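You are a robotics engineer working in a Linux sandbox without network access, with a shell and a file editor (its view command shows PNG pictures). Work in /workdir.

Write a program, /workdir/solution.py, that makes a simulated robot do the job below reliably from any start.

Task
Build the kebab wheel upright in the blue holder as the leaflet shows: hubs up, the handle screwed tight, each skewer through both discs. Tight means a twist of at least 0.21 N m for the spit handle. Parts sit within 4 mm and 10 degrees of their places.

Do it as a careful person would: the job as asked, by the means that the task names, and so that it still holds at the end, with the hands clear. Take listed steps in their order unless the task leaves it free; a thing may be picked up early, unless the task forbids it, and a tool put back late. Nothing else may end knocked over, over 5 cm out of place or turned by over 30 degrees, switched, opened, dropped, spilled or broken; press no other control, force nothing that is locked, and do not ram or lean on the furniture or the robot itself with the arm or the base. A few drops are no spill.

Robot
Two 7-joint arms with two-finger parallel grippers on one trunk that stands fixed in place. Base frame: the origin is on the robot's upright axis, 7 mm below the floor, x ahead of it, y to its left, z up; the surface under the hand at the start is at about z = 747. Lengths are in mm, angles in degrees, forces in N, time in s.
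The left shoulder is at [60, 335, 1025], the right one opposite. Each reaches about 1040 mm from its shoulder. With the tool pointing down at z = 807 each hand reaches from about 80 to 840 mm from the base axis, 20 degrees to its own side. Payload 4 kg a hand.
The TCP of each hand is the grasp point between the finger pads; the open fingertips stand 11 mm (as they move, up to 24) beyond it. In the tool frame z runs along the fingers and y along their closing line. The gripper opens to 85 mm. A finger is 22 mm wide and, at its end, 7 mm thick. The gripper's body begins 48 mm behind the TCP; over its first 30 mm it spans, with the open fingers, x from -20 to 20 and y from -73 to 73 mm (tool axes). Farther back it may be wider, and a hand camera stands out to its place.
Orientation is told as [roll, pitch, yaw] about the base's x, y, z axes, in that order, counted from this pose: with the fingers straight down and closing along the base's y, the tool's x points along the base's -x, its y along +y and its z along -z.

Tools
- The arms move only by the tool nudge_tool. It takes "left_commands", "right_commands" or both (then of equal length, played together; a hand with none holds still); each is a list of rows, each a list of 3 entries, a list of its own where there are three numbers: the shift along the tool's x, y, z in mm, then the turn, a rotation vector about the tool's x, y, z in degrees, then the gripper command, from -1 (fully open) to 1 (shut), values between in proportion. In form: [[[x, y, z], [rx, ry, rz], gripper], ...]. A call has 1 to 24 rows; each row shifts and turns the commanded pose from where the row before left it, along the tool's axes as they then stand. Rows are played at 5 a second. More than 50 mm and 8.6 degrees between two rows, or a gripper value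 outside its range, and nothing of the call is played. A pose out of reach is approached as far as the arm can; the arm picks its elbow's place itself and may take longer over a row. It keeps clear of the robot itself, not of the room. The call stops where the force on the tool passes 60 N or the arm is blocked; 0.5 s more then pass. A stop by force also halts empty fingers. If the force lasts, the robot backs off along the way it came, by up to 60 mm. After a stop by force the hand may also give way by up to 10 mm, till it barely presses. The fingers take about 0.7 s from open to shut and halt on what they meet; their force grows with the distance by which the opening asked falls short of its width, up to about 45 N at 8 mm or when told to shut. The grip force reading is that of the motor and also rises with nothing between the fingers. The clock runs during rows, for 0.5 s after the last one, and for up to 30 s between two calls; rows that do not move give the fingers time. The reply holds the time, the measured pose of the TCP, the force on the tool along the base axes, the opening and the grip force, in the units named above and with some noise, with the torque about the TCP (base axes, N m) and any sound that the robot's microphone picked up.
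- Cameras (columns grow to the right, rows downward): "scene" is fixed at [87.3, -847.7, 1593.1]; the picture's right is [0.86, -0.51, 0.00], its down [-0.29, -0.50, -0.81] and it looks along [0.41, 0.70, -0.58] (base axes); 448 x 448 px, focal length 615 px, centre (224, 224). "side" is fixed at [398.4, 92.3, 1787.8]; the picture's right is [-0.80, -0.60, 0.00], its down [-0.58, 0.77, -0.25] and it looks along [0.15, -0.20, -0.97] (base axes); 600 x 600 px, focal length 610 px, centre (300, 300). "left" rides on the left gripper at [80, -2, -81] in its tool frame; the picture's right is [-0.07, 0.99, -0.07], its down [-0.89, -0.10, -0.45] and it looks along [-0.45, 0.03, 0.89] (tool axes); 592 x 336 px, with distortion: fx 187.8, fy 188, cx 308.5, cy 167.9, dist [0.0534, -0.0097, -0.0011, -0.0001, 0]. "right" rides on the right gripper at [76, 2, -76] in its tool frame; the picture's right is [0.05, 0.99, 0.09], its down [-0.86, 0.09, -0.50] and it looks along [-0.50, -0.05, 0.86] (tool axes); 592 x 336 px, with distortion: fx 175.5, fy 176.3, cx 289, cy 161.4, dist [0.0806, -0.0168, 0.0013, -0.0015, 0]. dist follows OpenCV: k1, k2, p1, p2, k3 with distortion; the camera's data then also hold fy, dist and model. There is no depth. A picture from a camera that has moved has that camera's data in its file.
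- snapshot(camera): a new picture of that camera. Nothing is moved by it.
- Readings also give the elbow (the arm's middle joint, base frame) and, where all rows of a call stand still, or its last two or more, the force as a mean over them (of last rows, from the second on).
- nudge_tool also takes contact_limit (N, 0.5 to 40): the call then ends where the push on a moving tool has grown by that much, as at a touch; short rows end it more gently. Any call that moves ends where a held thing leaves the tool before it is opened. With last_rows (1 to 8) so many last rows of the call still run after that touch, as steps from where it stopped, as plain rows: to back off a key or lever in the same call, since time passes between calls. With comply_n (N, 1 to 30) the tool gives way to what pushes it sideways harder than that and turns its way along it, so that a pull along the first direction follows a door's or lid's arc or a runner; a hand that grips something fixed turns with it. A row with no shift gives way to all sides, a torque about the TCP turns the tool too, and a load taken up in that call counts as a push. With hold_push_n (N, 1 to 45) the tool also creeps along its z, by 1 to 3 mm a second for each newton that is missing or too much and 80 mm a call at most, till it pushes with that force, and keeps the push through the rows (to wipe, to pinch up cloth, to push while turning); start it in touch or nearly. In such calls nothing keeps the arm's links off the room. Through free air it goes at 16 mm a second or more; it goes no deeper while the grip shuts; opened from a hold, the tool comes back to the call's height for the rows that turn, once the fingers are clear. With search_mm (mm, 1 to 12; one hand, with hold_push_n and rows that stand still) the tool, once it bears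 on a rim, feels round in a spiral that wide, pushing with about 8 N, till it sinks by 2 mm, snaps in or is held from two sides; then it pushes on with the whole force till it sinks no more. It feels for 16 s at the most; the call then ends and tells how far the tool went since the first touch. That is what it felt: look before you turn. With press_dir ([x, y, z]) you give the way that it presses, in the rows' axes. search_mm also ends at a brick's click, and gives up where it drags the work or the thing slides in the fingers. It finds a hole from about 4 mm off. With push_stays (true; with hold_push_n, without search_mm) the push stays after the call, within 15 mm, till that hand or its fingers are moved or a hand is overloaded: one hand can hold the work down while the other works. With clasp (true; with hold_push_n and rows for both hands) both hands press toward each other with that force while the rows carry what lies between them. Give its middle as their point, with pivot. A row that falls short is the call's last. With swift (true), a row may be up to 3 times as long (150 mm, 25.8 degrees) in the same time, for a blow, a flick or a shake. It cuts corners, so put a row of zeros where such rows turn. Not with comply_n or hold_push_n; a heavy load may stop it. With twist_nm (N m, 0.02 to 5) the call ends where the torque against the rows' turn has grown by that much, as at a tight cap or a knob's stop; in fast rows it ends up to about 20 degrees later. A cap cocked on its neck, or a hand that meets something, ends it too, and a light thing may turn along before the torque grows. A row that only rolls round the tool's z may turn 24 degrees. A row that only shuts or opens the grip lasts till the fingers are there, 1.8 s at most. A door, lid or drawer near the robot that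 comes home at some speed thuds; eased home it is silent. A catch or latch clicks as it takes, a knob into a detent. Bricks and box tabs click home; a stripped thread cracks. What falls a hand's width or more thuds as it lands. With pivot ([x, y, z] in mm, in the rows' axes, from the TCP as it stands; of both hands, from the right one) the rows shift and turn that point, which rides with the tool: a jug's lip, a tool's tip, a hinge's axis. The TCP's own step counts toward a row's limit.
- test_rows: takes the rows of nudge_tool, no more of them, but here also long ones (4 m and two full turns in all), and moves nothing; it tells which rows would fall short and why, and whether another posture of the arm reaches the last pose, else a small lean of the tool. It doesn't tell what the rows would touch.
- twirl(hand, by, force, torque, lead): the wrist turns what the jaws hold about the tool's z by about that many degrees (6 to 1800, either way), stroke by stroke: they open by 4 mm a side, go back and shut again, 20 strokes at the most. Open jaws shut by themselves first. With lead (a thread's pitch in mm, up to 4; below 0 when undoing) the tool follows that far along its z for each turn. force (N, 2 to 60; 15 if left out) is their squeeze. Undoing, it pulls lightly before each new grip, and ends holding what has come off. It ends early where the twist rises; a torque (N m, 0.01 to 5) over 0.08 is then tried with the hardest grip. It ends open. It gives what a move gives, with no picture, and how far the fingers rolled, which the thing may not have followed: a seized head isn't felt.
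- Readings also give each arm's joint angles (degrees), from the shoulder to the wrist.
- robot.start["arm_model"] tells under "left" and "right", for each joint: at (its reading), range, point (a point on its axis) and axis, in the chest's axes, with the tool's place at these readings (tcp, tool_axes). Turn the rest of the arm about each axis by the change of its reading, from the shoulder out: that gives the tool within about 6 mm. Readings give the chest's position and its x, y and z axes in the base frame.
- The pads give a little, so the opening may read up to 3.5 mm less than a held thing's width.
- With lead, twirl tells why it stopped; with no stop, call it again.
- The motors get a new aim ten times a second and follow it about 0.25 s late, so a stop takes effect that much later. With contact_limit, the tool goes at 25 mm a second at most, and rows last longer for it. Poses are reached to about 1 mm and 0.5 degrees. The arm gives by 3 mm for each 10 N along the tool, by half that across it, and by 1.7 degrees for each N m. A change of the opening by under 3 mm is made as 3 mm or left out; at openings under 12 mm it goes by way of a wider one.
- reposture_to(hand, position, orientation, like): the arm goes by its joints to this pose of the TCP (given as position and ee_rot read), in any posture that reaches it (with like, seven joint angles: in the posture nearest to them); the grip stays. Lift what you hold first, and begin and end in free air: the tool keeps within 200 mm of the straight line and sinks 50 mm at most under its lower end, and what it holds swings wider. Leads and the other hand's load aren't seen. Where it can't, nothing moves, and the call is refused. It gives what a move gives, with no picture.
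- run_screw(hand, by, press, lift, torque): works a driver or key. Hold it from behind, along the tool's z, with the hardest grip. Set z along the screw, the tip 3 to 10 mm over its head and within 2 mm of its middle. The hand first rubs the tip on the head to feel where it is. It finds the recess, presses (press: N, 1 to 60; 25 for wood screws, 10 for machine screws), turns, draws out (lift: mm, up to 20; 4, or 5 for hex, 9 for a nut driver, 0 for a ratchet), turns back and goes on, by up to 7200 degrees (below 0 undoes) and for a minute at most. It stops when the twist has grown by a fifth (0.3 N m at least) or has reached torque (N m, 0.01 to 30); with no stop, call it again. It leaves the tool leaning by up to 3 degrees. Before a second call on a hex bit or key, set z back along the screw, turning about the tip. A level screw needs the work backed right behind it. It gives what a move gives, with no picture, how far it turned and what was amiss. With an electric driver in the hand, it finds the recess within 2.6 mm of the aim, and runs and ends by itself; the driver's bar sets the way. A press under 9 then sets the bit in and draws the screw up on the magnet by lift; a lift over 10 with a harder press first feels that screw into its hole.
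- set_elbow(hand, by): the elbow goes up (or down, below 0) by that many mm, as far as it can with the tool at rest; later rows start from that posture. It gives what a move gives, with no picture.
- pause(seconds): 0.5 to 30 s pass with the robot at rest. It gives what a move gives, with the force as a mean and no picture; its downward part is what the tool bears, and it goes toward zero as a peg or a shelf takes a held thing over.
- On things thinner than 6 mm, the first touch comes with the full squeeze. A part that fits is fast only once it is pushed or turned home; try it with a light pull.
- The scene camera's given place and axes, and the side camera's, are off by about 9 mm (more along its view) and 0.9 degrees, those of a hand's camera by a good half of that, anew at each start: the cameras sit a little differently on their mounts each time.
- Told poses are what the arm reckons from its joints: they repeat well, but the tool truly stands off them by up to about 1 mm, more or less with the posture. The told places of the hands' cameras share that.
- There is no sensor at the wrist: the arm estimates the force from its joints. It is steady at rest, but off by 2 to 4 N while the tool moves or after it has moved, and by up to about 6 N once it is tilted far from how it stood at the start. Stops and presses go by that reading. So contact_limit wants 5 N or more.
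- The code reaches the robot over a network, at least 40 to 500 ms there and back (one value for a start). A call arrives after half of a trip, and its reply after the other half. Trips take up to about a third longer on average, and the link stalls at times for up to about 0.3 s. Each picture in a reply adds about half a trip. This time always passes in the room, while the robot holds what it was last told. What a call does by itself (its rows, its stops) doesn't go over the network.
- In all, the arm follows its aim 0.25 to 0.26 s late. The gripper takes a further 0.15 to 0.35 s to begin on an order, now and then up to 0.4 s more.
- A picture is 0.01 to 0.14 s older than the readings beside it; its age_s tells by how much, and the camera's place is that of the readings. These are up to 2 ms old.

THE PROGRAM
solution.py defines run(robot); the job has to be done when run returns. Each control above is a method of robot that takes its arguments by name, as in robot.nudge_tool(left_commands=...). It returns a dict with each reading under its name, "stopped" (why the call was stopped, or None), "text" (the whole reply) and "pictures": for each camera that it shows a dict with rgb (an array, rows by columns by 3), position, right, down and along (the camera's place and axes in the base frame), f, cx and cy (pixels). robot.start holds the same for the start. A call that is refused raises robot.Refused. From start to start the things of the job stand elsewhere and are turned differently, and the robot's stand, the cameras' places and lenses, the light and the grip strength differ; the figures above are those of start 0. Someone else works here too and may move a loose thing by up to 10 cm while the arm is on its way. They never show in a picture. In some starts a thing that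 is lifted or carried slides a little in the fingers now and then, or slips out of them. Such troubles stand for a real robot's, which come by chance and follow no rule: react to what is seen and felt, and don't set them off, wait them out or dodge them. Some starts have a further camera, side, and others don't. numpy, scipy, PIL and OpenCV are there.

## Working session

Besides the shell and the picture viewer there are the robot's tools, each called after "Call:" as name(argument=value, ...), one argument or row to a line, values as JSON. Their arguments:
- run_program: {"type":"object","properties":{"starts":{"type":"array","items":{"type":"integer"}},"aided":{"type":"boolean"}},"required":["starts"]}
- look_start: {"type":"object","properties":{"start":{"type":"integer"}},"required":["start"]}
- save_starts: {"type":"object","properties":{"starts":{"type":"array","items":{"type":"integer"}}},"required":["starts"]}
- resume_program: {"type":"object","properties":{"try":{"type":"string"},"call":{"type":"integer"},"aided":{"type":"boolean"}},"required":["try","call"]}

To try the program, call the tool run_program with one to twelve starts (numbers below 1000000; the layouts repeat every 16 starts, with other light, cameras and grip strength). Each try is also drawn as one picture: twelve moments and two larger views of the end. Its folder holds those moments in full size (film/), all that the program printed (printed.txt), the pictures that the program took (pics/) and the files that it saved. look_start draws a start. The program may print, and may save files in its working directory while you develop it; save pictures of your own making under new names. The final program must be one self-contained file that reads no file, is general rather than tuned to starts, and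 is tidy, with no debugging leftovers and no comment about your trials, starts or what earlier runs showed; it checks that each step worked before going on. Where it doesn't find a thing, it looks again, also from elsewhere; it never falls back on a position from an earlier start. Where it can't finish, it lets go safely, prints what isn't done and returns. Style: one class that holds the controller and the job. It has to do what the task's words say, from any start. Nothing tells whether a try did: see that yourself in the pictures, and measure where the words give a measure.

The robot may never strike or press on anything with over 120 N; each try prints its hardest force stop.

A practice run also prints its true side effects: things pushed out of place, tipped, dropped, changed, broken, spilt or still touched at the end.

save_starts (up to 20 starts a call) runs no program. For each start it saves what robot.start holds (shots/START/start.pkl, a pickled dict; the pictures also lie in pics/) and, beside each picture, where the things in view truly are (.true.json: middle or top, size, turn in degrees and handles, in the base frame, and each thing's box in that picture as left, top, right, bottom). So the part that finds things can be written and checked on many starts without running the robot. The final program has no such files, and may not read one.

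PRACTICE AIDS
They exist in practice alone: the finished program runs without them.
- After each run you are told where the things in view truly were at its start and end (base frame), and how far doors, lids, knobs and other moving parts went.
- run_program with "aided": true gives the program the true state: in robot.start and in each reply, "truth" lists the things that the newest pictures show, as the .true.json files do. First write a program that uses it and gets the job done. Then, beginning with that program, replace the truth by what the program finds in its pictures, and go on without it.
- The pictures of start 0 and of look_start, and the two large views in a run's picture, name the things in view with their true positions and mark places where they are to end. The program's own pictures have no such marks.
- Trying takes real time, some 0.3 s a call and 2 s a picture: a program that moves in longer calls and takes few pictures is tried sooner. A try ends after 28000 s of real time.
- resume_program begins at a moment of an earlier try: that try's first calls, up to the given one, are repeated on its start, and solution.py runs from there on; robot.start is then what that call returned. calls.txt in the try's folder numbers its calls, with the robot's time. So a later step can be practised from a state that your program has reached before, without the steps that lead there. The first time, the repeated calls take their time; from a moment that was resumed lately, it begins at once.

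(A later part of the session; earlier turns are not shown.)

```bash
cd /workdir && cat src/c_arm.py src/d_vision.py
```

```text
# ---------------------------------------------------------------- the arms

WRIST, UPPER_ARM, FOREARM = 309.3, 421.0, 314.5
STRETCH, FOLD = 722.0, 290.0
FULLY_OPEN = 85.0


def fingertip(opening):
    """How far the fingertips stand beyond the TCP."""
    return np.sqrt(57.15 ** 2 - (opening / 2 - 5.2) ** 2) - 32.7


@lru_cache(None)
def gripper(opening):
    """The hand in its tool frame: convex solids, and balls that cover them."""
    y, tip = opening / 2, fingertip(opening)
    pad = grid([-11, 11], [y, y + 7.5], [tip - 38, tip])
    back = np.vstack([grid([-11, 11], [y + 7, y + 14], [tip - 38, tip - 12]), grid([-11, 11], [y + 7], [tip - 5])])
    links = np.vstack([grid([-14, 14], [y, y + 16], [tip - 37]), grid([-14, 14], [y + 33], [tip - 45]),
                       grid([-20, 20], [y - 1, y + 14], [tip - 46]), grid([-20, 20], [5, 20], [-85]),
                       grid([-14, 14], [45, 66 + y / 6], [tip - 90, tip - 103])])
    bodies = [(corners * [1, side, 1], spacing, radius) for side in (1, -1)
              for corners, spacing, radius in ((pad, 7.6, 0), (back, 9, 1), (links, 14, 3))]
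    bodies += [(grid([-21, 21], [-43, 43], [-100, -48]), 13, 2), (grid([38, 110], [-27, 27], [-125, -72]), 18, 4),
               (grid([-58, -30], [-24, 24], [-125, -80]), 18, 4), (grid([30, 88], [-50, 50], [-178, -143]), 20, 5)]
    solids, balls = [], [[0, 0, z, 41] for z in range(-115, -300, -25)] + [[0, 0, -95, 36]]
    for corners, spacing, radius in bodies:
        solids.append(solid(corners))
        inner = grid(*(np.linspace(a, b, int(np.ceil((b - a) / spacing)) + 1)
                       for a, b in zip(corners.min(0), corners.max(0))))
        depth = -outside(solids[-1], inner)
        skin = np.unique(np.vstack([corners, inner[(depth > -3) & (depth < 0.6 * spacing)]]), axis=0)
        balls += np.column_stack([skin, np.full(len(skin), radius)]).tolist()
    solids.append(solid(lathe((41, -85), (45, -350), sides=10)))
    return Record(solids=solids, balls=np.array(balls))


def pad_edges(*lines):
    """The edges of the open finger pads that the hand's own camera sees, from one pad's pairs of ends."""
    ends = np.vstack([np.multiply(lines, [1, side, 1]) for side in (1, -1)])
    points = np.vstack([np.linspace(a, b, 16) for a, b in ends])
    faces = np.tile(X, (len(points), 1))
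    return Record(name="finger pads", colour=None, solids=[], points=points, first=faces, second=faces,
                  tangents=np.repeat(unit(ends[:, 1] - ends[:, 0]), 16, 0), sharp=np.ones(len(points), bool))


OPEN_PADS = pad_edges([(-7, 42.5, 10), (8, 42.5, 10)], [(-11, 42.5, 5), (-11, 42.5, -15)],
                      [(10, 44, 9), (10, 48.5, 9)], [(11, 50, 7), (11, 50, -2)])


def hold(model, height, tilt, depth, aside=0.0, roll=0):
    """A grasp as the tool's pose in the part's frame: the part's axis crosses the pads depth behind their tips."""
    return shift(Z * height) @ leaning(0, tilt) @ shift([-aside, 0, depth - fingertip(model.width)]) @ turn(Z * roll)


HOLDS = {
    ROD: [(abs(tilt - 65) / 10, hold(ROD, height, tilt, 4.5)) for height, tilt in ((92, 55), (95, 65), (112, 75))],
    DISC: [(abs(tilt - 35) / 10, hold(DISC, 13, tilt, 5, 3)) for tilt in (20, 30, 40)]
    + [(3, hold(DISC, 13.5, 58, 5, 3, 180))],
    SLEEVE: [(abs(tilt - 45) / 20, hold(SLEEVE, 80, tilt, 11)) for tilt in (30, 45, 60)],
    HANDLE: [(abs(tilt - 45) / 20, hold(HANDLE, 28, tilt, 6)) for tilt in (45, 60, 75, 90)],
    SKEWER: [(abs(tilt - 35) / 20, hold(SKEWER, 160, tilt, 8)) for tilt in (15, 25, 35, 45, 55, 65)]}


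def spun(pose, model):
    """The poses in which a part of this kind is the same as in the given one."""
    return np.array([pose @ turn(Z * spin) for spin in np.arange(0, 360, model.period or 15)])


def matching(pose, other, model):
    """Of the poses in which a part of this kind is the same as in the given one, the nearest to the other."""
    spin = heading((inv(pose) @ other)[:, 0])
    return pose @ turn(Z * (spin - wrap(spin, model.period) if model.period else spin))


def linkage(model, chest):
    """The arm's joints in the base frame."""
    axes = unit(np.array(model["axis"])) @ chest[:3, :3].T
    x, _, z = model["tool_axes"]
    points = moved(chest, model["point"])
    return Record(axes=axes, points=points, at=np.array(model["at"]), limits=np.array(model["range"]).T,
                  tool=chest @ frame(model["tcp"], z, x), shoulder=points[1])


def forward(links, joints):
    """The tool's pose, and each joint's place and axis, at these joint angles."""
    pose, points, axes = np.eye(4), [], []
    for axis, point, angle in zip(links.axes, links.points, joints - links.at):
        points.append(pose[:3, :3] @ point + pose[:3, 3])
        axes.append(pose[:3, :3] @ axis)
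        pose = pose @ turn(axis * angle, point)
    return pose @ links.tool, np.array(points), np.array(axes)


def postures(links, joints, path, margin=5):
    """The joint angles that the arm goes through along a path, or None if it would reach an end of its range."""
    low, high = links.limits + [[margin], [-margin]]
    low, high, result = np.minimum(low, joints - 1), np.maximum(high, joints + 1), []
    for goal in path:
        for _ in range(8):
            pose, points, axes = forward(links, joints)
            error = np.r_[(goal[:3, 3] - pose[:3, 3]) / 500, cv2.Rodrigues(goal[:3, :3] @ pose[:3, :3].T)[0][:, 0]]
            if norm(error) < 0.003:
                break
            slopes = np.vstack([np.cross(axes, pose[:3, 3] - points).T / 500, axes.T])
            step = np.degrees(slopes.T @ np.linalg.solve(slopes @ slopes.T + 1e-4 * np.eye(6), error))
            joints = joints + step / max(1, abs(step).max() / 12)
        else:
            return None
        if (joints < low).any() or (joints > high).any():
            return None
        result.append(joints)
    return result


def wrist_of(pose):
    return pose[..., :3, 3] - WRIST * pose[..., :3, 2]


def within_reach(links, pose):
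    """The pose, drawn in toward the shoulder as far as need be."""
    span = wrist_of(pose) - links.shoulder
    level = np.sqrt(max((STRETCH - 15) ** 2 - span[2] ** 2, 1))
    return shift(np.r_[span[:2], 0] * min(0, level / norm(span[:2]) - 1)) @ pose


def strain(links, poses):
    """How awkward tool poses are with the elbow up: 0 is easy, infinite is out of reach."""
    span = wrist_of(poses) - links.shoulder
    length, ahead = norm(span, axis=-1), unit(span)
    reach = (UPPER_ARM ** 2 - FOREARM ** 2 + length ** 2) / (2 * length)
    rise = np.sqrt(np.maximum(UPPER_ARM ** 2 - reach ** 2, 0))
    forearm = unit(span - reach[..., None] * ahead - rise[..., None] * unit(Z - ahead[..., 2:] * ahead))
    bend = np.degrees(np.arccos(np.clip((forearm * poses[..., :3, 2]).sum(-1), -1, 1)))
    cost = (np.maximum(length - 670, 0) / 40) ** 2 + (np.maximum(370 - length, 0) / 60) ** 2 \
        + (np.maximum(bend - 90, 0) / 15) ** 2
    return np.where((length > STRETCH) | (length < FOLD) | (bend > 110), np.inf, cost)


def glide(start, goal, long_way=False, stride=24.0, swing=7.0):
    """Poses from start to goal: the TCP on a straight line, the roll either way round."""
    change = inv(start) @ goal
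    x, y, z, w = Rotation.from_matrix(change[:3, :3]).as_quat()
    roll = wrap(2 * np.degrees(np.arctan2(z, w)))
    tilt = turn_of(change @ turn(-Z * roll))
    roll -= long_way * np.copysign(360, roll)
    count = int(max(norm(change[:3, 3]) / stride, np.hypot(norm(tilt) * 1.4, roll) / swing)) + 1
    return [start @ shift(change[:3, 3] * u) @ turn(tilt * u) @ turn(Z * roll * u)
            for u in np.arange(1, count + 1) / count]


def through(stops, **pace):
    return [pose for a, b in zip(stops, stops[1:]) if not np.allclose(a, b) for pose in glide(a, b, **pace)]


def clearance(balls, things):
    """The least gap between each set of balls (x, y, z, radius) and the things, up to 40 mm."""
    flat = balls.reshape(-1, 4)
    gaps = np.full(len(flat), 40.0)
    for thing in things:
        centres = np.array([body.centre for body in thing.kind.solids])
        size = max(norm(body.centre - centres[0]) + body.radius for body in thing.kind.solids)
        offset = flat[:, :3] - moved(thing.pose, centres[0])
        near = np.flatnonzero(np.einsum("ij,ij->i", offset, offset) < (size + flat[:, 3] + 40) ** 2)
        local = moved(inv(thing.pose), flat[near, :3])
        for body in thing.kind.solids if len(near) else ():
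            gap = norm(local - body.centre, axis=1) - body.radius
            close = gap - flat[near, 3] < 25
            gap[close] = np.maximum(gap[close], outside(body, local[close]))
            gaps[near] = np.minimum(gaps[near], gap - flat[near, 3])
    return gaps.reshape(balls.shape[:-1]).min(-1)


def carried(poses, balls):
    """Balls given in the tool frame, at each of the poses."""
    poses = np.asarray(poses)
    centres = balls[:, :3] @ poses[:, :3, :3].transpose(0, 2, 1) + poses[:, None, :3, 3]
    return np.concatenate([centres, np.broadcast_to(balls[:, 3:], (len(poses), len(balls), 1))], -1)


# ---------------------------------------------------------------- vision

QUARTER_TURN = np.array([[0, 1], [-1, 0]])
DIRECTIONS = 8


def lens(picture):
    return np.array([[picture["f"], 0, picture["cx"]], [0, picture.get("fy", picture["f"]), picture["cy"]], [0, 0, 1]])


def told_place(picture):
    return frame(picture["position"], picture["along"], picture["right"])


def view_of(picture, arm, stances):
    """A hand camera's picture without distortion, with where both hands stood."""
    matrix, size = lens(picture), picture["rgb"].shape[1::-1]
    source = cv2.initUndistortRectifyMap(matrix, np.array(picture.get("dist", np.zeros(5)), float), None, matrix,
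                                         size, cv2.CV_32FC2)[0]
    rgb = cv2.remap(picture["rgb"], source, None, cv2.INTER_CUBIC, borderMode=cv2.BORDER_REPLICATE)
    stances[arm.name].pose = told_place(picture) @ inv(arm.told_mount)
    framed = np.pad(((source > 3) & (source < np.array(size) - 4)).all(2)[3:-3, 3:-3], 3)
    return Record(rgb=rgb, framed=framed, lens=matrix, hand=arm.name, mount=arm.mount, stances=stances, maps={})


def camera(view):
    return view.stances[view.hand].pose @ view.mount.pose


def placed(view, thing):
    """The thing's pose when the view was taken; a held thing's own pose is in the tool frame."""
    return view.stances[thing.hand].pose @ thing.pose if thing.hand else thing.pose


def project(view, points):
    rays = moved(inv(camera(view)), points) @ view.lens.T
    return rays[..., :2] / np.maximum(rays[..., 2:], 1)


def pixel_index(view, pixels):
    height, width = view.framed.shape
    return (np.clip(pixels[..., 1] + 0.5, 0, height - 1).astype(np.int32) * width
            + np.clip(pixels[..., 0] + 0.5, 0, width - 1).astype(np.int32))


def sample(image, pixels):
    return cv2.remap(image, pixels.astype(np.float32), None, cv2.INTER_CUBIC, borderMode=cv2.BORDER_REPLICATE)


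def blurred(image, sigma):
    return cv2.GaussianBlur(image.astype(np.float32), (0, 0), sigma)


def kept(function):
    """Computes a map of a view only once."""
    def lookup(view, *how):
        key = function.__name__, how
        if key not in view.maps:
            view.maps[key] = function(view, *how)
        return view.maps[key]
    return lookup


@kept
def light(view):
    return blurred((view.rgb / 255) ** 2.2, 0.6)


@kept
def uncovered(view):
    """The pixels that show the room and not a hand."""
    mask = view.framed.astype(np.uint8)
    for stance in view.stances.values():
        for body in gripper(stance.opening).solids:
            corners = moved(stance.pose, body.corners)
            ahead = moved(inv(camera(view)), corners)[:, 2] > 8
            if ahead.mean() > 0.7:
                hull = cv2.convexHull(project(view, corners[ahead]).astype(np.int32))
                cv2.fillConvexPoly(mask, hull, 0)
    return cv2.erode(mask, np.ones((9, 9), np.uint8)).astype(np.float32)


@kept
def edge_maps(view, slack):
    """For each direction, how much more than by chance there is an edge within slack pixels."""
    image = blurred(np.log(view.rgb + 40.0), 0.9)
    dx, dy = (cv2.Sobel(image, cv2.CV_32F, *order, scale=1 / 8) for order in ((1, 0), (0, 1)))
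    dx, dy = (d + 1.5 * (d - d.mean(2, keepdims=True)) for d in (dx, dy))
    slopes = [norm(dx * np.cos(a) + dy * np.sin(a), axis=2) for a in np.arange(DIRECTIONS) * np.pi / DIRECTIONS]
    maps = []
    for index, slope in enumerate(slopes):
        strength = np.maximum(slope - 1.5 * slopes[index - DIRECTIONS // 2] - 0.008, 0)
        strength = strength / (cv2.dilate(strength, np.ones((5, 5))) + 0.04)
        strength = cv2.dilate(strength, cv2.getStructuringElement(cv2.MORPH_ELLIPSE, (2 * slack + 1,) * 2))
        maps.append((strength - cv2.blur(strength, (25, 25))) * view.framed)
    return np.array(maps, np.float32).ravel()


@kept
def colour_map(view, colour):
    """From 0 to 1, how well each pixel suits a colour, judged against the bench's own."""
    image = blurred(view.rgb, 0.8) + 4
    bench = np.median(image[uncovered(view) > 0], 0)
    red, green, blue = np.moveaxis(np.log(image), 2, 0)
    warmth, bench_warmth = red - blue, np.log(bench[0] / bench[2])
    shade = np.log(image.max(2) / bench.max())
    suits = {"blue": -warmth / 0.3 - 0.5,
             "steel": np.minimum(2.2 - 3 * abs(warmth) / max(bench_warmth, 0.3), 3 * shade + 2.5),
             "brass": np.minimum((warmth - bench_warmth) / 0.3, (green - blue) / 0.25 - 1.2),
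             "black": np.minimum(-2.5 * shade - 1, 2.5 - 3 * abs(warmth)),
             "maroon": np.minimum((red - green - np.log(bench[0] / bench[1])) / 0.1, -3 * shade)}[colour]
    return (np.clip(suits, 0, 1) * uncovered(view)).astype(np.float32).ravel()


def hidden(eye, points, blockers):
    """Which points are covered from the eye by (solids, pose, margin) blockers."""
    covered = np.zeros(len(points), bool)
    for solids, pose, margin in blockers:
        back = inv(pose)
        local = moved(back, points)
        origin = moved(back, eye)
        rays = origin - local
        for body in solids:
            nearest = np.clip(((body.centre - local) * rays).sum(1) / (rays * rays).sum(1), 0, 1)
            near = ~covered & (norm(local + nearest[:, None] * rays - body.centre, axis=1) < body.radius + margin)
            if near.any() and outside(body, origin) > 12:
                depth = margin - local[near] @ body.planes[:, :3].T - body.planes[:, 3]
                rate = rays[near] @ body.planes[:, :3].T + 1e-9
                covered[near] = np.where(rate < 0, depth / rate, 0).max(1, initial=0) \
                    < np.where(rate > 0, depth / rate, 1).min(1, initial=1)
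    return covered


def contour(view, model, pose, most, blockers=None):
    """Up to so many points of the model's edges as the view sees them, their pixels and normals."""
    eye = camera(view)[:3, 3]
    rays = moved(inv(pose), eye) - model.points
    first, second = (np.einsum("ij,ij->i", rays, face) > 0 for face in (model.first, model.second))
    chosen = np.flatnonzero((first != second) | (model.sharp & first))
    chosen = chosen[np.linspace(0, len(chosen) - 1, min(most, len(chosen))).astype(int)]
    points = moved(pose, model.points[chosen])
    if blockers is not None:
        seen = view.framed.ravel()[pixel_index(view, project(view, points))]
        seen[seen] = ~hidden(eye, points[seen], [(model.solids, pose, -0.05), *blockers])
        chosen, points = chosen[seen], points[seen]
    pixels = project(view, points)
    normals = unit(project(view, points + 0.1 * model.tangents[chosen] @ pose[:3, :3].T) - pixels) @ QUARTER_TURN
    return points, pixels, normals


def blockers_of(view, thing, things):
    """All that may cover the thing in the view."""
    if thing.kind is OPEN_PADS:
        return []
    return [(other.kind.solids, placed(view, other), -0.3) for other in things if other is not thing] \
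        + [(gripper(stance.opening).solids, stance.pose, 2.0) for stance in view.stances.values()]


def edge_strengths(view, index, normals, slack):
    direction = np.round(np.arctan2(normals[:, 1], normals[:, 0]) / np.pi * DIRECTIONS).astype(int) % DIRECTIONS
    return edge_maps(view, slack)[index + direction * view.framed.size]


def scores(view, model, pose, offsets, slack, most, blockers=None):
    """How well the view shows the model at the pose plus each offset, and what share of it is in sight."""
    points, _, normals = contour(view, model, pose, most, blockers)
    to_pixels = (view.lens @ inv(camera(view))[:3]).astype(np.float32)
    steps = (offsets @ to_pixels[:, :3].T).astype(np.float32)

    def indices(spots):
        rays = steps[:, None] + (spots @ to_pixels[:, :3].T + to_pixels[:, 3]).astype(np.float32)
        return pixel_index(view, rays[..., :2] / np.maximum(rays[..., 2:], 1))

    index = indices(points)
    sight = uncovered(view).ravel()[index] if blockers is None else np.ones(index.shape, np.float32)
    score = (edge_strengths(view, index, normals, slack) * sight).sum(1) / most
    if model.colour:
        weight = 0.25 if slack else 0.08
        score += weight * colour_map(view, model.colour)[indices(moved(pose, model.spots))].mean(1)
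    return score, sight.sum(1) / most


def snap(views, thing, things, poses, offsets, slack=0):
    """Moves the thing to the best of the poses and offsets, which are given in its parent frame."""
    total, sight = np.zeros((2, len(poses), len(offsets)))
    for view in views:
        parent = view.stances[thing.hand].pose if thing.hand else np.eye(4)
        blockers = None if things is None else blockers_of(view, thing, things)
        for index, pose in enumerate(poses):
            score, share = scores(view, thing.kind, parent @ pose, offsets @ parent[:3, :3].T, slack, 240, blockers)
            total[index] += score
            sight[index] += share
    best, step = np.unravel_index(total.argmax(), total.shape)
    thing.pose = shift(offsets[step]) @ poses[best]
    return total[best, step] / (sight[best, step] + 1)


def proposals(views, model, rests, low, high, floor, count):
    """The likeliest things of a kind that rest on the bench between two corners."""
    tile, step = (60, 3) if len(rests) == 1 else (180, 5)
    offsets = grid(*[np.arange(-tile / 2, tile / 2, step)] * 2, [0])
    found, things = [], []
    for centre in grid(*(np.arange(a + tile / 2, b + tile / 2, tile) for a, b in zip(low, high)), [floor]):
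        nearest = sorted(views, key=lambda view: norm(camera(view)[:3, 3] - centre)
                         + 400 * (1 - uncovered(view).ravel()[pixel_index(view, project(view, centre))]))
        for pose in shift(centre) @ np.array(rests):
            score, sight = np.sum([scores(view, model, pose, offsets, 1, 48) for view in nearest[:4]], 0)
            score /= sight + 1
            found += [(score[index], shift(offsets[index]) @ pose) for index in np.argsort(-score)[:12]]
    marks = np.full((1, 2, 3), np.inf)
    for _, pose in sorted(found, key=lambda item: -item[0]):
        ends = moved(pose, [0 * Z, model.length * Z])
        if len(things) < 8 * count and norm(marks - ends, axis=2).max(1).min() > 20:
            marks = np.vstack([marks, [ends]])
            things.append(Record(kind=model, pose=pose, hand=None))
    for thing in things:
        yaws = [0] if len(rests) == 1 else np.array([-1, 0, 1]) * norm(turn_of(rests[1] @ inv(rests[0]))) / 3
        thing.score = snap(views, thing, None, [turn(Z * yaw, middle(thing)) @ thing.pose for yaw in yaws],
                           grid(*[np.arange(-12, 12.1, 1.5)] * 2, [0]))
    return sorted(things, key=lambda thing: -thing.score)[:count]


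def edges_near(view, pixels, normals, reach):
    """For each pixel the way to the likeliest edge along its normal, and that edge's clearness from 0 to 1."""
    if reach > 4:
        slides = grid(*[range(-reach, reach + 1)] * 2)
        slide = slides[edge_strengths(view, pixel_index(view, pixels + slides[:, None]), normals, 1).sum(1).argmax()]
        way, clearness = edges_near(view, pixels + slide, normals, 3)
        return way + normals @ slide, clearness
    steps = np.arange(-reach - 1, reach + 1.01, 0.5)
    lines = pixels[:, None] + steps[:, None] * normals[:, None]
    left, middle, right = (sample(light(view), lines + side * (normals @ QUARTER_TURN)[:, None])
                           for side in (-1.2, 0, 1.2))
    profile = (left + middle + right) / 3
    gain = (np.maximum(profile.mean(1, keepdims=True), 0) + 0.015) ** -0.7
    slope = norm((profile[:, 2:] - profile[:, :-2]) * gain, axis=2)
    sideways = norm((left - right)[:, 2:-2] * gain, axis=2) / 2.4
    before, at, after = slope[:, :-2], slope[:, 1:-1], slope[:, 2:]
    strength = np.maximum(at - sideways - 0.015, 0) * ((at >= after) & (at > before))
    clear = strength / (strength + 0.06)
    best = np.arange(len(pixels)), (clear * np.exp(-0.5 * (steps[2:-2] / (0.6 * reach)) ** 2)).argmax(1)
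    fraction = 0.25 * (before[best] - after[best]) / np.minimum(before[best] - 2 * at[best] + after[best], -1e-6)
    return steps[2:-2][best[1]] + np.clip(fraction, -0.3, 0.3), clear[best]


def agreement(views, thing, things):
    """From 0 to 1, how much of the thing's visible outline lies on clear edges."""
    clear = [np.zeros(15)]
    for view in views:
        _, pixels, normals = contour(view, thing.kind, placed(view, thing), 300, blockers_of(view, thing, things))
        if len(pixels):
            way, clearness = edges_near(view, pixels, normals, 2)
            clear.append(clearness * np.exp(-0.5 * (way / 0.7) ** 2))
    return np.concatenate(clear).mean()


def tint(views, thing, things):
    """From 0 to 1, how well the thing has its kind's colour where it is in sight."""
    suits = [[0]]
    for view in views:
        spots = moved(placed(view, thing), thing.kind.spots)
        index = pixel_index(view, project(view, spots))
        seen = (uncovered(view).ravel()[index] > 0) & ~hidden(camera(view)[:3, 3], spots, blockers_of(view, thing, things))
        suits.append(colour_map(view, thing.kind.colour)[index[seen]])
    return np.concatenate(suits).mean()


def loosely(holder, give, twist, pivot=None):
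    """An unknown for fit: a pose that may shift and turn by about so much along its parent's axes."""
    spread = np.maximum(np.r_[np.broadcast_to(give, 3), np.broadcast_to(twist, 3)], 1e-3)
    pivot = holder.pose[:3, 3] if pivot is None else pivot
    return Record(holder=holder, start=holder.pose, pivot=np.array(pivot, float), spread=spread, change=np.zeros(6))


def fit(views, fitted, things, unknowns, reaches=(3, 2, 2)):
    """Adjusts the unknown poses (of things, hands and camera mounts) till the outlines lie on edges."""
    stiffness = np.concatenate([unknown.spread for unknown in unknowns]) ** -2.0
    state = np.concatenate([unknown.change for unknown in unknowns])
    for reach in reaches:
        slopes, ways, weights = [np.zeros((0, len(state)))], [[]], [[]]
        for view, thing in itertools.product(views, fitted):
            if thing.kind is OPEN_PADS and (thing.hand != view.hand or view.stances[view.hand].opening < 84):
                continue
            points, pixels, normals = contour(view, thing.kind, placed(view, thing), 500,
                                              blockers_of(view, thing, things))
            if not len(points):
                continue
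            pull = np.column_stack([((project(view, points + 0.1 * axis) - pixels) * normals).sum(1) * 10
                                    for axis in (X, Y, Z)])
            stance, rows = view.stances[view.hand], np.zeros((len(points), len(state)))
            for index, unknown in enumerate(unknowns):
                holder = unknown.holder
                sign = (holder is thing) + (holder is view.stances.get(thing.hand)) \
                    - (holder is stance) - (holder is view.mount)
                if sign:
                    parent = view.stances[holder.hand].pose if holder.hand else np.eye(4)
                    lever = moved(inv(parent), points) - unknown.pivot - state[6 * index:6 * index + 3]
                    local = sign * pull @ parent[:3, :3]
                    rows[:, 6 * index:6 * index + 6] = np.hstack([local, np.radians(np.cross(lever, local))])
            way, clearness = edges_near(view, pixels, normals, reach)
            slopes.append(rows)
            ways.append(way)
            weights.append(clearness ** 2 * np.minimum(norm(pull, axis=1), 1.5))
        slopes, ways, weights = np.vstack(slopes), np.concatenate(ways), np.concatenate(weights)
        step = np.zeros(len(state))
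        for _ in range(6):
            trust = weights / (1 + ((ways - slopes @ step) / (reach / 4)) ** 2)
            step = np.linalg.solve((slopes.T * trust) @ slopes + np.diag(stiffness),
                                   slopes.T @ (trust * ways) - stiffness * state)
        state += step
        for unknown, change in zip(unknowns, state.reshape(-1, 6)):
            unknown.change = change.copy()
            unknown.holder.pose = shift(change[:3]) @ turn(change[3:], unknown.pivot) @ unknown.start
```

```bash
cd /workdir && cat src/e_ctrl.py src/f_find.py
```

```text
# ---------------------------------------------------------------- the controller and the job

BENCH_GUESS = 742.0
LEFT_WALL = 545.0
HOVER, LET_GO = 18.0, 9
WORKSPACE = (220, -450), (940, 450)
SURVEY = [(430, 250, 280, 0), (560, 60, 260, 90), (680, 200, 260, 180), (650, 260, 260, 270)]


class Trouble(Exception):
    """A step did not go as planned."""


class KebabWheel:
    def __init__(self, robot):
        self.robot = robot
        self.reading = robot.start
        x, _, z = self.reading["chest axes"]
        chest = frame(self.reading["chest position"], z, x)
        self.arms = [Record(name=name, side=side, links=linkage(robot.start["arm_model"][name], chest),
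                            opening=FULLY_OPEN, load=None) for name, side in (("left", 1), ("right", -1))]
        for arm in self.arms:
            picture = robot.start["pictures"][arm.name]
            arm.told_mount = inv(self.tool(arm)) @ told_place(picture)
            arm.mount = Record(pose=arm.told_mount, hand=arm.name)
            arm.lens, arm.size = lens(picture), np.array(picture["rgb"].shape[1::-1])
            arm.home = shift([400, arm.side * 290, BENCH_GUESS + 330]) @ leaning(180 + arm.side * 35, 0)
        self.bench = BENCH_GUESS
        self.headroom = 200.0
        self.things = []
        self.holder = None

    # ------------------------------------------------------------ readings

    def tool(self, arm):
        pose = shift(self.reading[arm.name + "_position"])
        pose[:3, :3] = Rotation.from_euler("xyz", self.reading[arm.name + "_ee_rot"], degrees=True).as_matrix()
        return pose @ turn(Y * 180)

    def joints(self, arm):
        return np.array(self.reading[arm.name + "_joint angles"], float)

    def width(self, arm):
        return float(np.clip(self.reading[arm.name + "_gripper_width"], 0, FULLY_OPEN))

    def other(self, arm):
        return self.arms[arm is self.arms[0]]

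    def look(self, *arms):
        """Views from these hands' cameras, with both hands at rest."""
        stances = {arm.name: Record(pose=self.tool(arm), opening=round(self.width(arm)), hand=None)
                   for arm in self.arms}
        return [view_of(self.robot.snapshot(camera=arm.name)["pictures"][arm.name], arm, stances) for arm in arms]

    # ------------------------------------------------------------ moving

    def limbs(self, arm, joints):
        """Balls along the upper arm and the forearm."""
        points = forward(arm.links, joints)[1]
        line = np.vstack([np.linspace(points[1], points[3], 7)[2:], np.linspace(points[3], points[5], 8)[1:]])
        return np.column_stack([line, np.full(len(line), 56.0)])

    def balls(self, arm, opening=None):
        """Balls that cover the hand, in its tool frame: empty at that opening, or else as it is, with its load."""
        balls = gripper(round(opening or arm.opening or self.width(arm))).balls
        if opening is None and arm.load:
            points = moved(arm.load.pose, arm.load.kind.points[::len(arm.load.kind.points) // 250 + 1])
            balls = np.vstack([balls, np.column_stack([points, np.zeros(len(points))])])
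        return balls

    def room(self, arm, balls, ignore=(), alone=False, extra=()):
        """For sets of balls, the gap to the things and, unless alone, the other arm, and the gap to the bench."""
        things = [thing for thing in self.things if not thing.hand and thing not in ignore]
        gaps = np.minimum(clearance(balls, [*things, *extra]), (LEFT_WALL - balls[..., 1] - balls[..., 3]).min(-1))
        if not alone:
            other = self.other(arm)
            hand = [Record(kind=gripper(round(self.width(other))), pose=self.tool(other))]
            if other.load and other.load not in ignore:
                hand.append(Record(kind=other.load.kind, pose=self.tool(other) @ other.load.pose))
            gaps = np.minimum(gaps, clearance(balls, hand) - 14)
            bulk = balls[:, balls[0, :, 3] > 3.5]
            for limb in self.limbs(other, self.joints(other)):
                gaps = np.minimum(gaps, (norm(bulk[..., :3] - limb[:3], axis=-1) - bulk[..., 3]).min(-1) - limb[3] - 14)
        return gaps, (balls[..., 2] - balls[..., 3]).min(-1) - self.bench

    def costs(self, arm, chains, opening=None, need=1.0, **scene):
        """How awkward and how tight each chain of tool poses is; infinite where it can't be done."""
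        costs = strain(arm.links, chains).max(1)
        able = np.flatnonzero(np.isfinite(costs))
        for batch in np.array_split(able, len(able) // 50 + 1) if len(able) else ():
            balls = carried(chains[batch].reshape(-1, 4, 4), self.balls(arm, opening))
            gaps, lows = np.reshape(self.room(arm, balls, **scene), (2, len(batch), -1)).min(2)
            costs[batch] += np.where(np.minimum(gaps, lows) < need, np.inf, 20 / np.clip(gaps, 1, 25))
        return costs

    def passable(self, arm, path, then):
        """Whether the arm can follow the path and keep its distance, less so close to the ends."""
        poses = [self.tool(arm), *path]
        poses = np.array([poses[0], *through(poses, stride=13, swing=4)])
        steps = np.arange(len(poses))
        for gaps, want, rate in zip(self.room(arm, carried(poses, self.balls(arm))), (14, self.headroom), (0.7, 4)):
            if (gaps < np.minimum(want, np.minimum(gaps[0] + rate * steps, gaps[-1] + rate * steps[::-1])) - 2).any():
                return False
        joints = postures(arm.links, self.joints(arm), path + then)
        return bool(joints) and np.min(self.room(arm, np.array([self.limbs(arm, q) for q in joints[::-2]]))) > 0

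    def windings(self, arm, chain):
        """The ways round, short or long, by which the wrist gets to a chain of poses and along it."""
        return [long_way for long_way in (False, True) if postures(
            arm.links, self.joints(arm), [within_reach(arm.links, pose) for pose in glide(
                self.tool(arm), chain[0], long_way, 50, 12)] + [chain[0]] + through(chain, stride=40), margin=7)]

    def route(self, arm, chain, tries=30):
        """A free path to the start of a chain of poses: straight, else over or round what is in the way."""
        def raised(pose, height):
            return within_reach(arm.links, shift(Z * max(0, height - pose[2, 3])) @ pose)

        start, goal, chance = self.tool(arm), chain[0], np.random.default_rng(0)
        low = min(start[2, 3], goal[2, 3])
        for attempt, long_way in itertools.product(range(tries), self.windings(arm, chain)):
            height = low + 50 * attempt if attempt < 8 else chance.uniform(low, low + 350)
            first, last = (raised(start, height), raised(goal, height)) if attempt else (start, goal)
            between = glide(first, last, long_way, 29, 8)
            if attempt >= 8:
                between = glide(first, last, long_way, stride=min(15, norm(last[:3, 3] - first[:3, 3]) / 14 + 1))
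                bulge = chance.normal(0, 70, 3)
                between = [shift(bulge * np.sin(np.pi * (i + 1) / len(between))) @ pose for i, pose in enumerate(between)]
            stops = [start, first, *(within_reach(arm.links, pose) for pose in between[:-1]), last, goal]
            path = through(stops, stride=30, swing=8.4) or [goal]
            if self.passable(arm, path, through(chain)):
                return path
        return None

    def play(self, arm, path, rest=2, **options):
        """Plays the poses as rows and waits so many rows more. Returns why it stopped early, if it did."""
        grip = float(1 - 2 * arm.opening / FULLY_OPEN)
        poses = [self.tool(arm), *path]
        poses += poses[-1:] * rest
        steps = [inv(a) @ b for a, b in zip(poses, poses[1:])]
        rows = [[step[:3, 3].round(3).tolist(), turn_of(step).round(4).tolist(), grip] for step in steps]
        for first in range(0, len(rows), 24):
            self.reading = self.robot.nudge_tool(**{arm.name + "_commands": rows[first:first + 24]}, **options)
            if self.reading["stopped"]:
                return self.reading["stopped"]
            if "out of reach" in self.reading["text"]:
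                raise Trouble(f"the {arm.name} hand fell short of its way")
        return None

    def follow(self, arm, path, **options):
        stop = self.play(arm, path, **options)
        if stop:
            raise Trouble(stop)

    def settle(self, arm, goal, tolerance=0.6, tries=3):
        """Takes up what is left of the way to a goal close by."""
        for _ in range(tries):
            error = inv(self.tool(arm)) @ goal
            if norm(error[:3, 3]) < tolerance and norm(turn_of(error)) < tolerance / 2:
                return
            self.follow(arm, glide(self.tool(arm), goal, stride=6, swing=2))

    def go(self, arm, chains, costs=(0,), most=25):
        """Goes to the start of the cheapest chain of poses that has a free way, and returns its index."""
        for index in np.argsort(costs)[:most]:
            path = np.isfinite(costs[index]) and self.route(arm, chains[index])
            if path:
                self.follow(arm, path)
                return index
        raise Trouble(f"the {arm.name} hand has no free way")

    def set_opening(self, arm, opening):
        arm.opening = float(np.clip(opening, 0, FULLY_OPEN))
        self.play(arm, [], rest=2)

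    def park(self, arm):
        if norm(self.tool(arm)[:3, 3] - arm.home[:3, 3]) > 15:
            self.go(arm, [[arm.home]])

    def sweep(self, arm, offset=(0, 0, 0)):
        """Views of the whole bench from above, with the camera turned all ways."""
        views = []
        for x, y, height, roll in SURVEY:
            goal = shift(np.add([x, arm.side * y, self.bench + height], offset)) @ leaning(180 + arm.side * roll, 0)
            path = np.isfinite(self.costs(arm, np.array([[goal]]), need=10)[0]) and self.route(arm, [goal], 8)
            if path:
                self.follow(arm, path)
                views += self.look(arm)
        self.park(arm)
        return views

    # ------------------------------------------------------------ finding things

    def calibrate(self, views):
        """Finds the holder, and from it and the hands' own finger pads where the cameras truly sit."""
        pads = [Record(kind=OPEN_PADS, pose=np.eye(4), hand=arm.name) for arm in self.arms]
        for arm, pad in zip(self.arms, pads):
            snap([view for view in views if view.hand == arm.name], pad, [], [np.eye(4)],
                 grid(*[np.arange(-15, 16, 1.0)] * 2, range(-30, 31, 2)) @ arm.mount.pose[:3, :3].T, slack=1)
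            arm.mount.pose, pad.pose = inv(pad.pose) @ arm.mount.pose, np.eye(4)
        before = [arm.mount.pose for arm in self.arms]
        for holder in proposals(views, HOLDER, HOLDER.rests, *WORKSPACE, self.bench, 4):
            unknowns = [loosely(holder, 10, [0, 0, 5])] + [loosely(arm.mount, 2, 0.5) for arm in self.arms]
            fit(views, [holder, *pads], [], unknowns, (12, 8, 5, 3, 2))
            if agreement(views, holder, []) > 0.35:
                self.holder, self.things, self.bench = holder, [holder], holder.pose[2, 3]
                return pads, unknowns
            for arm, mount in zip(self.arms, before):
                arm.mount.pose = mount
        raise Trouble("the holder is not to be seen")

    def search(self, views, model, rests, low, high, count=1, give=(3, 3, 0.3), twist=(0, 0, 5)):
        """The things of a kind that the views show best, the clearest first."""
        found = []
        for thing in proposals(views, model, rests, low, high, self.bench, 2 * count + 4):
            fit(views, [thing], self.things, [loosely(thing, give, twist, middle(thing))], (4, 3, 2, 2))
            thing.clearness = agreement(views, thing, self.things)
            thing.tint = tint(views, thing, self.things)
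            found.append(thing)
        found.sort(key=lambda thing: -thing.clearness)
        return [thing for index, thing in enumerate(found)
                if all(norm(middle(thing) - middle(better)) > 15 for better in found[:index])]

    def find(self, views, model, count=1):
        found = [thing for thing in self.search(views, model, model.rests, *WORKSPACE, count) if thing.clearness > 0.27]
        if len(found) < count:
            raise Trouble(f"the {model.name} is not to be seen")
        self.things += found[:count]
        return found[:count]

    def take_stock(self, views):
        """Finds all the things of the job in the views."""
        pads, unknowns = self.calibrate(views)
        self.find(views, LEAFLET)
        rack, = self.find(views, RACK)
        rack.kind = BLOCK
        self.skewers = [Record(kind=SKEWER, pose=rack.pose @ shift(slot), hand=None) for slot in SLOTS]
        self.things += self.skewers
        self.discs = self.find(views, DISC, 2)
        self.sleeve, = self.find(views, SLEEVE)
        unknowns += [loosely(thing, 3, [0, 0, 3]) for thing in self.discs] + [loosely(self.sleeve, 3, 0)]
        fit(views, [self.holder, *pads, *self.discs, self.sleeve], self.things, unknowns)
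        self.bench = np.mean([thing.pose[2, 3] for thing in (self.holder, *self.discs)])
        self.rod, = self.find(views, ROD)
        self.handle, = self.find(views, HANDLE)
        for model, part in (PEG, self.sleeve), (CRADLE, self.rod):
            pose = shift([*middle(part)[:2], self.bench]) @ turn(Z * heading(part.pose[:, 2]))
            self.things.append(Record(kind=model, pose=pose, hand=None))
        for thing in self.things:
            thing.views = views
        for skewer in self.skewers:
            self.measure(skewer, [])

    def survey(self):
        views = []
        for arm in self.arms:
            self.park(arm)
        for offset in (0, 0, 0), (-60, 50, 30), (-30, -70, 15):
            for arm in self.arms:
                views += self.sweep(arm, offset)
            try:
                self.take_stock(views)
            except Trouble as trouble:
                self.things, missing = [], trouble
            else:
                self.headroom = 85.0
                return
        raise missing

    def measure(self, part, views):
        """Refines where a part rests, and returns how clearly the new views show it there."""
        upright = part.pose[2, 2] > 0.9
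        twist = [0, 0, 4] if part.kind.period or not upright else [1.5, 1.5, 0]
        part.views = part.views[-9:] + views
        fit(part.views, [part], self.things, [loosely(part, [2, 2, 1], twist, middle(part))])
        return agreement(views, part, self.things)

    def watch(self, arm, spots, elevation, across=None, extra=()):
        """Brings the hand's camera to where it has a good view of the spots, best across a given direction."""
        centre, eye = np.mean(spots, 0), arm.mount.pose
        choices = grid(range(0, 360, 15), [-90, -70, -45, -20, 0, 15, 30, 45, 60], [165, 205, 250, 310])
        poses = np.array([shift(centre) @ leaning(azimuth, tilt) @ shift(-moved(eye, [0, -0.1 * distance, distance]))
                          for azimuth, tilt, distance in choices])
        eyes = (poses @ eye)[:, :3, 3]
        rays = unit(eyes - centre)
        costs = self.costs(arm, poses[:, None], need=15, extra=extra) + choices[:, 2] / 40 \
            + ((np.degrees(np.arcsin(rays[:, 2])) - elevation) / 15) ** 2
        if across is not None:
            costs += 10 * (unit(rays[:, :2]) @ unit(across[:2])) ** 2
        other = self.other(arm)
        blockers = [(thing.kind.solids, thing.pose, 3) for thing in self.things
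                    if not thing.hand and norm(middle(thing)[:2] - centre[:2]) > 12] \
            + [(gripper(round(self.width(other))).solids, self.tool(other), 0)]
        for index in np.flatnonzero(np.isfinite(costs)):
            costs[index] += 12 * hidden(eyes[index], np.array(spots), blockers).mean()
        self.go(arm, poses[:, None], costs, 60)
```

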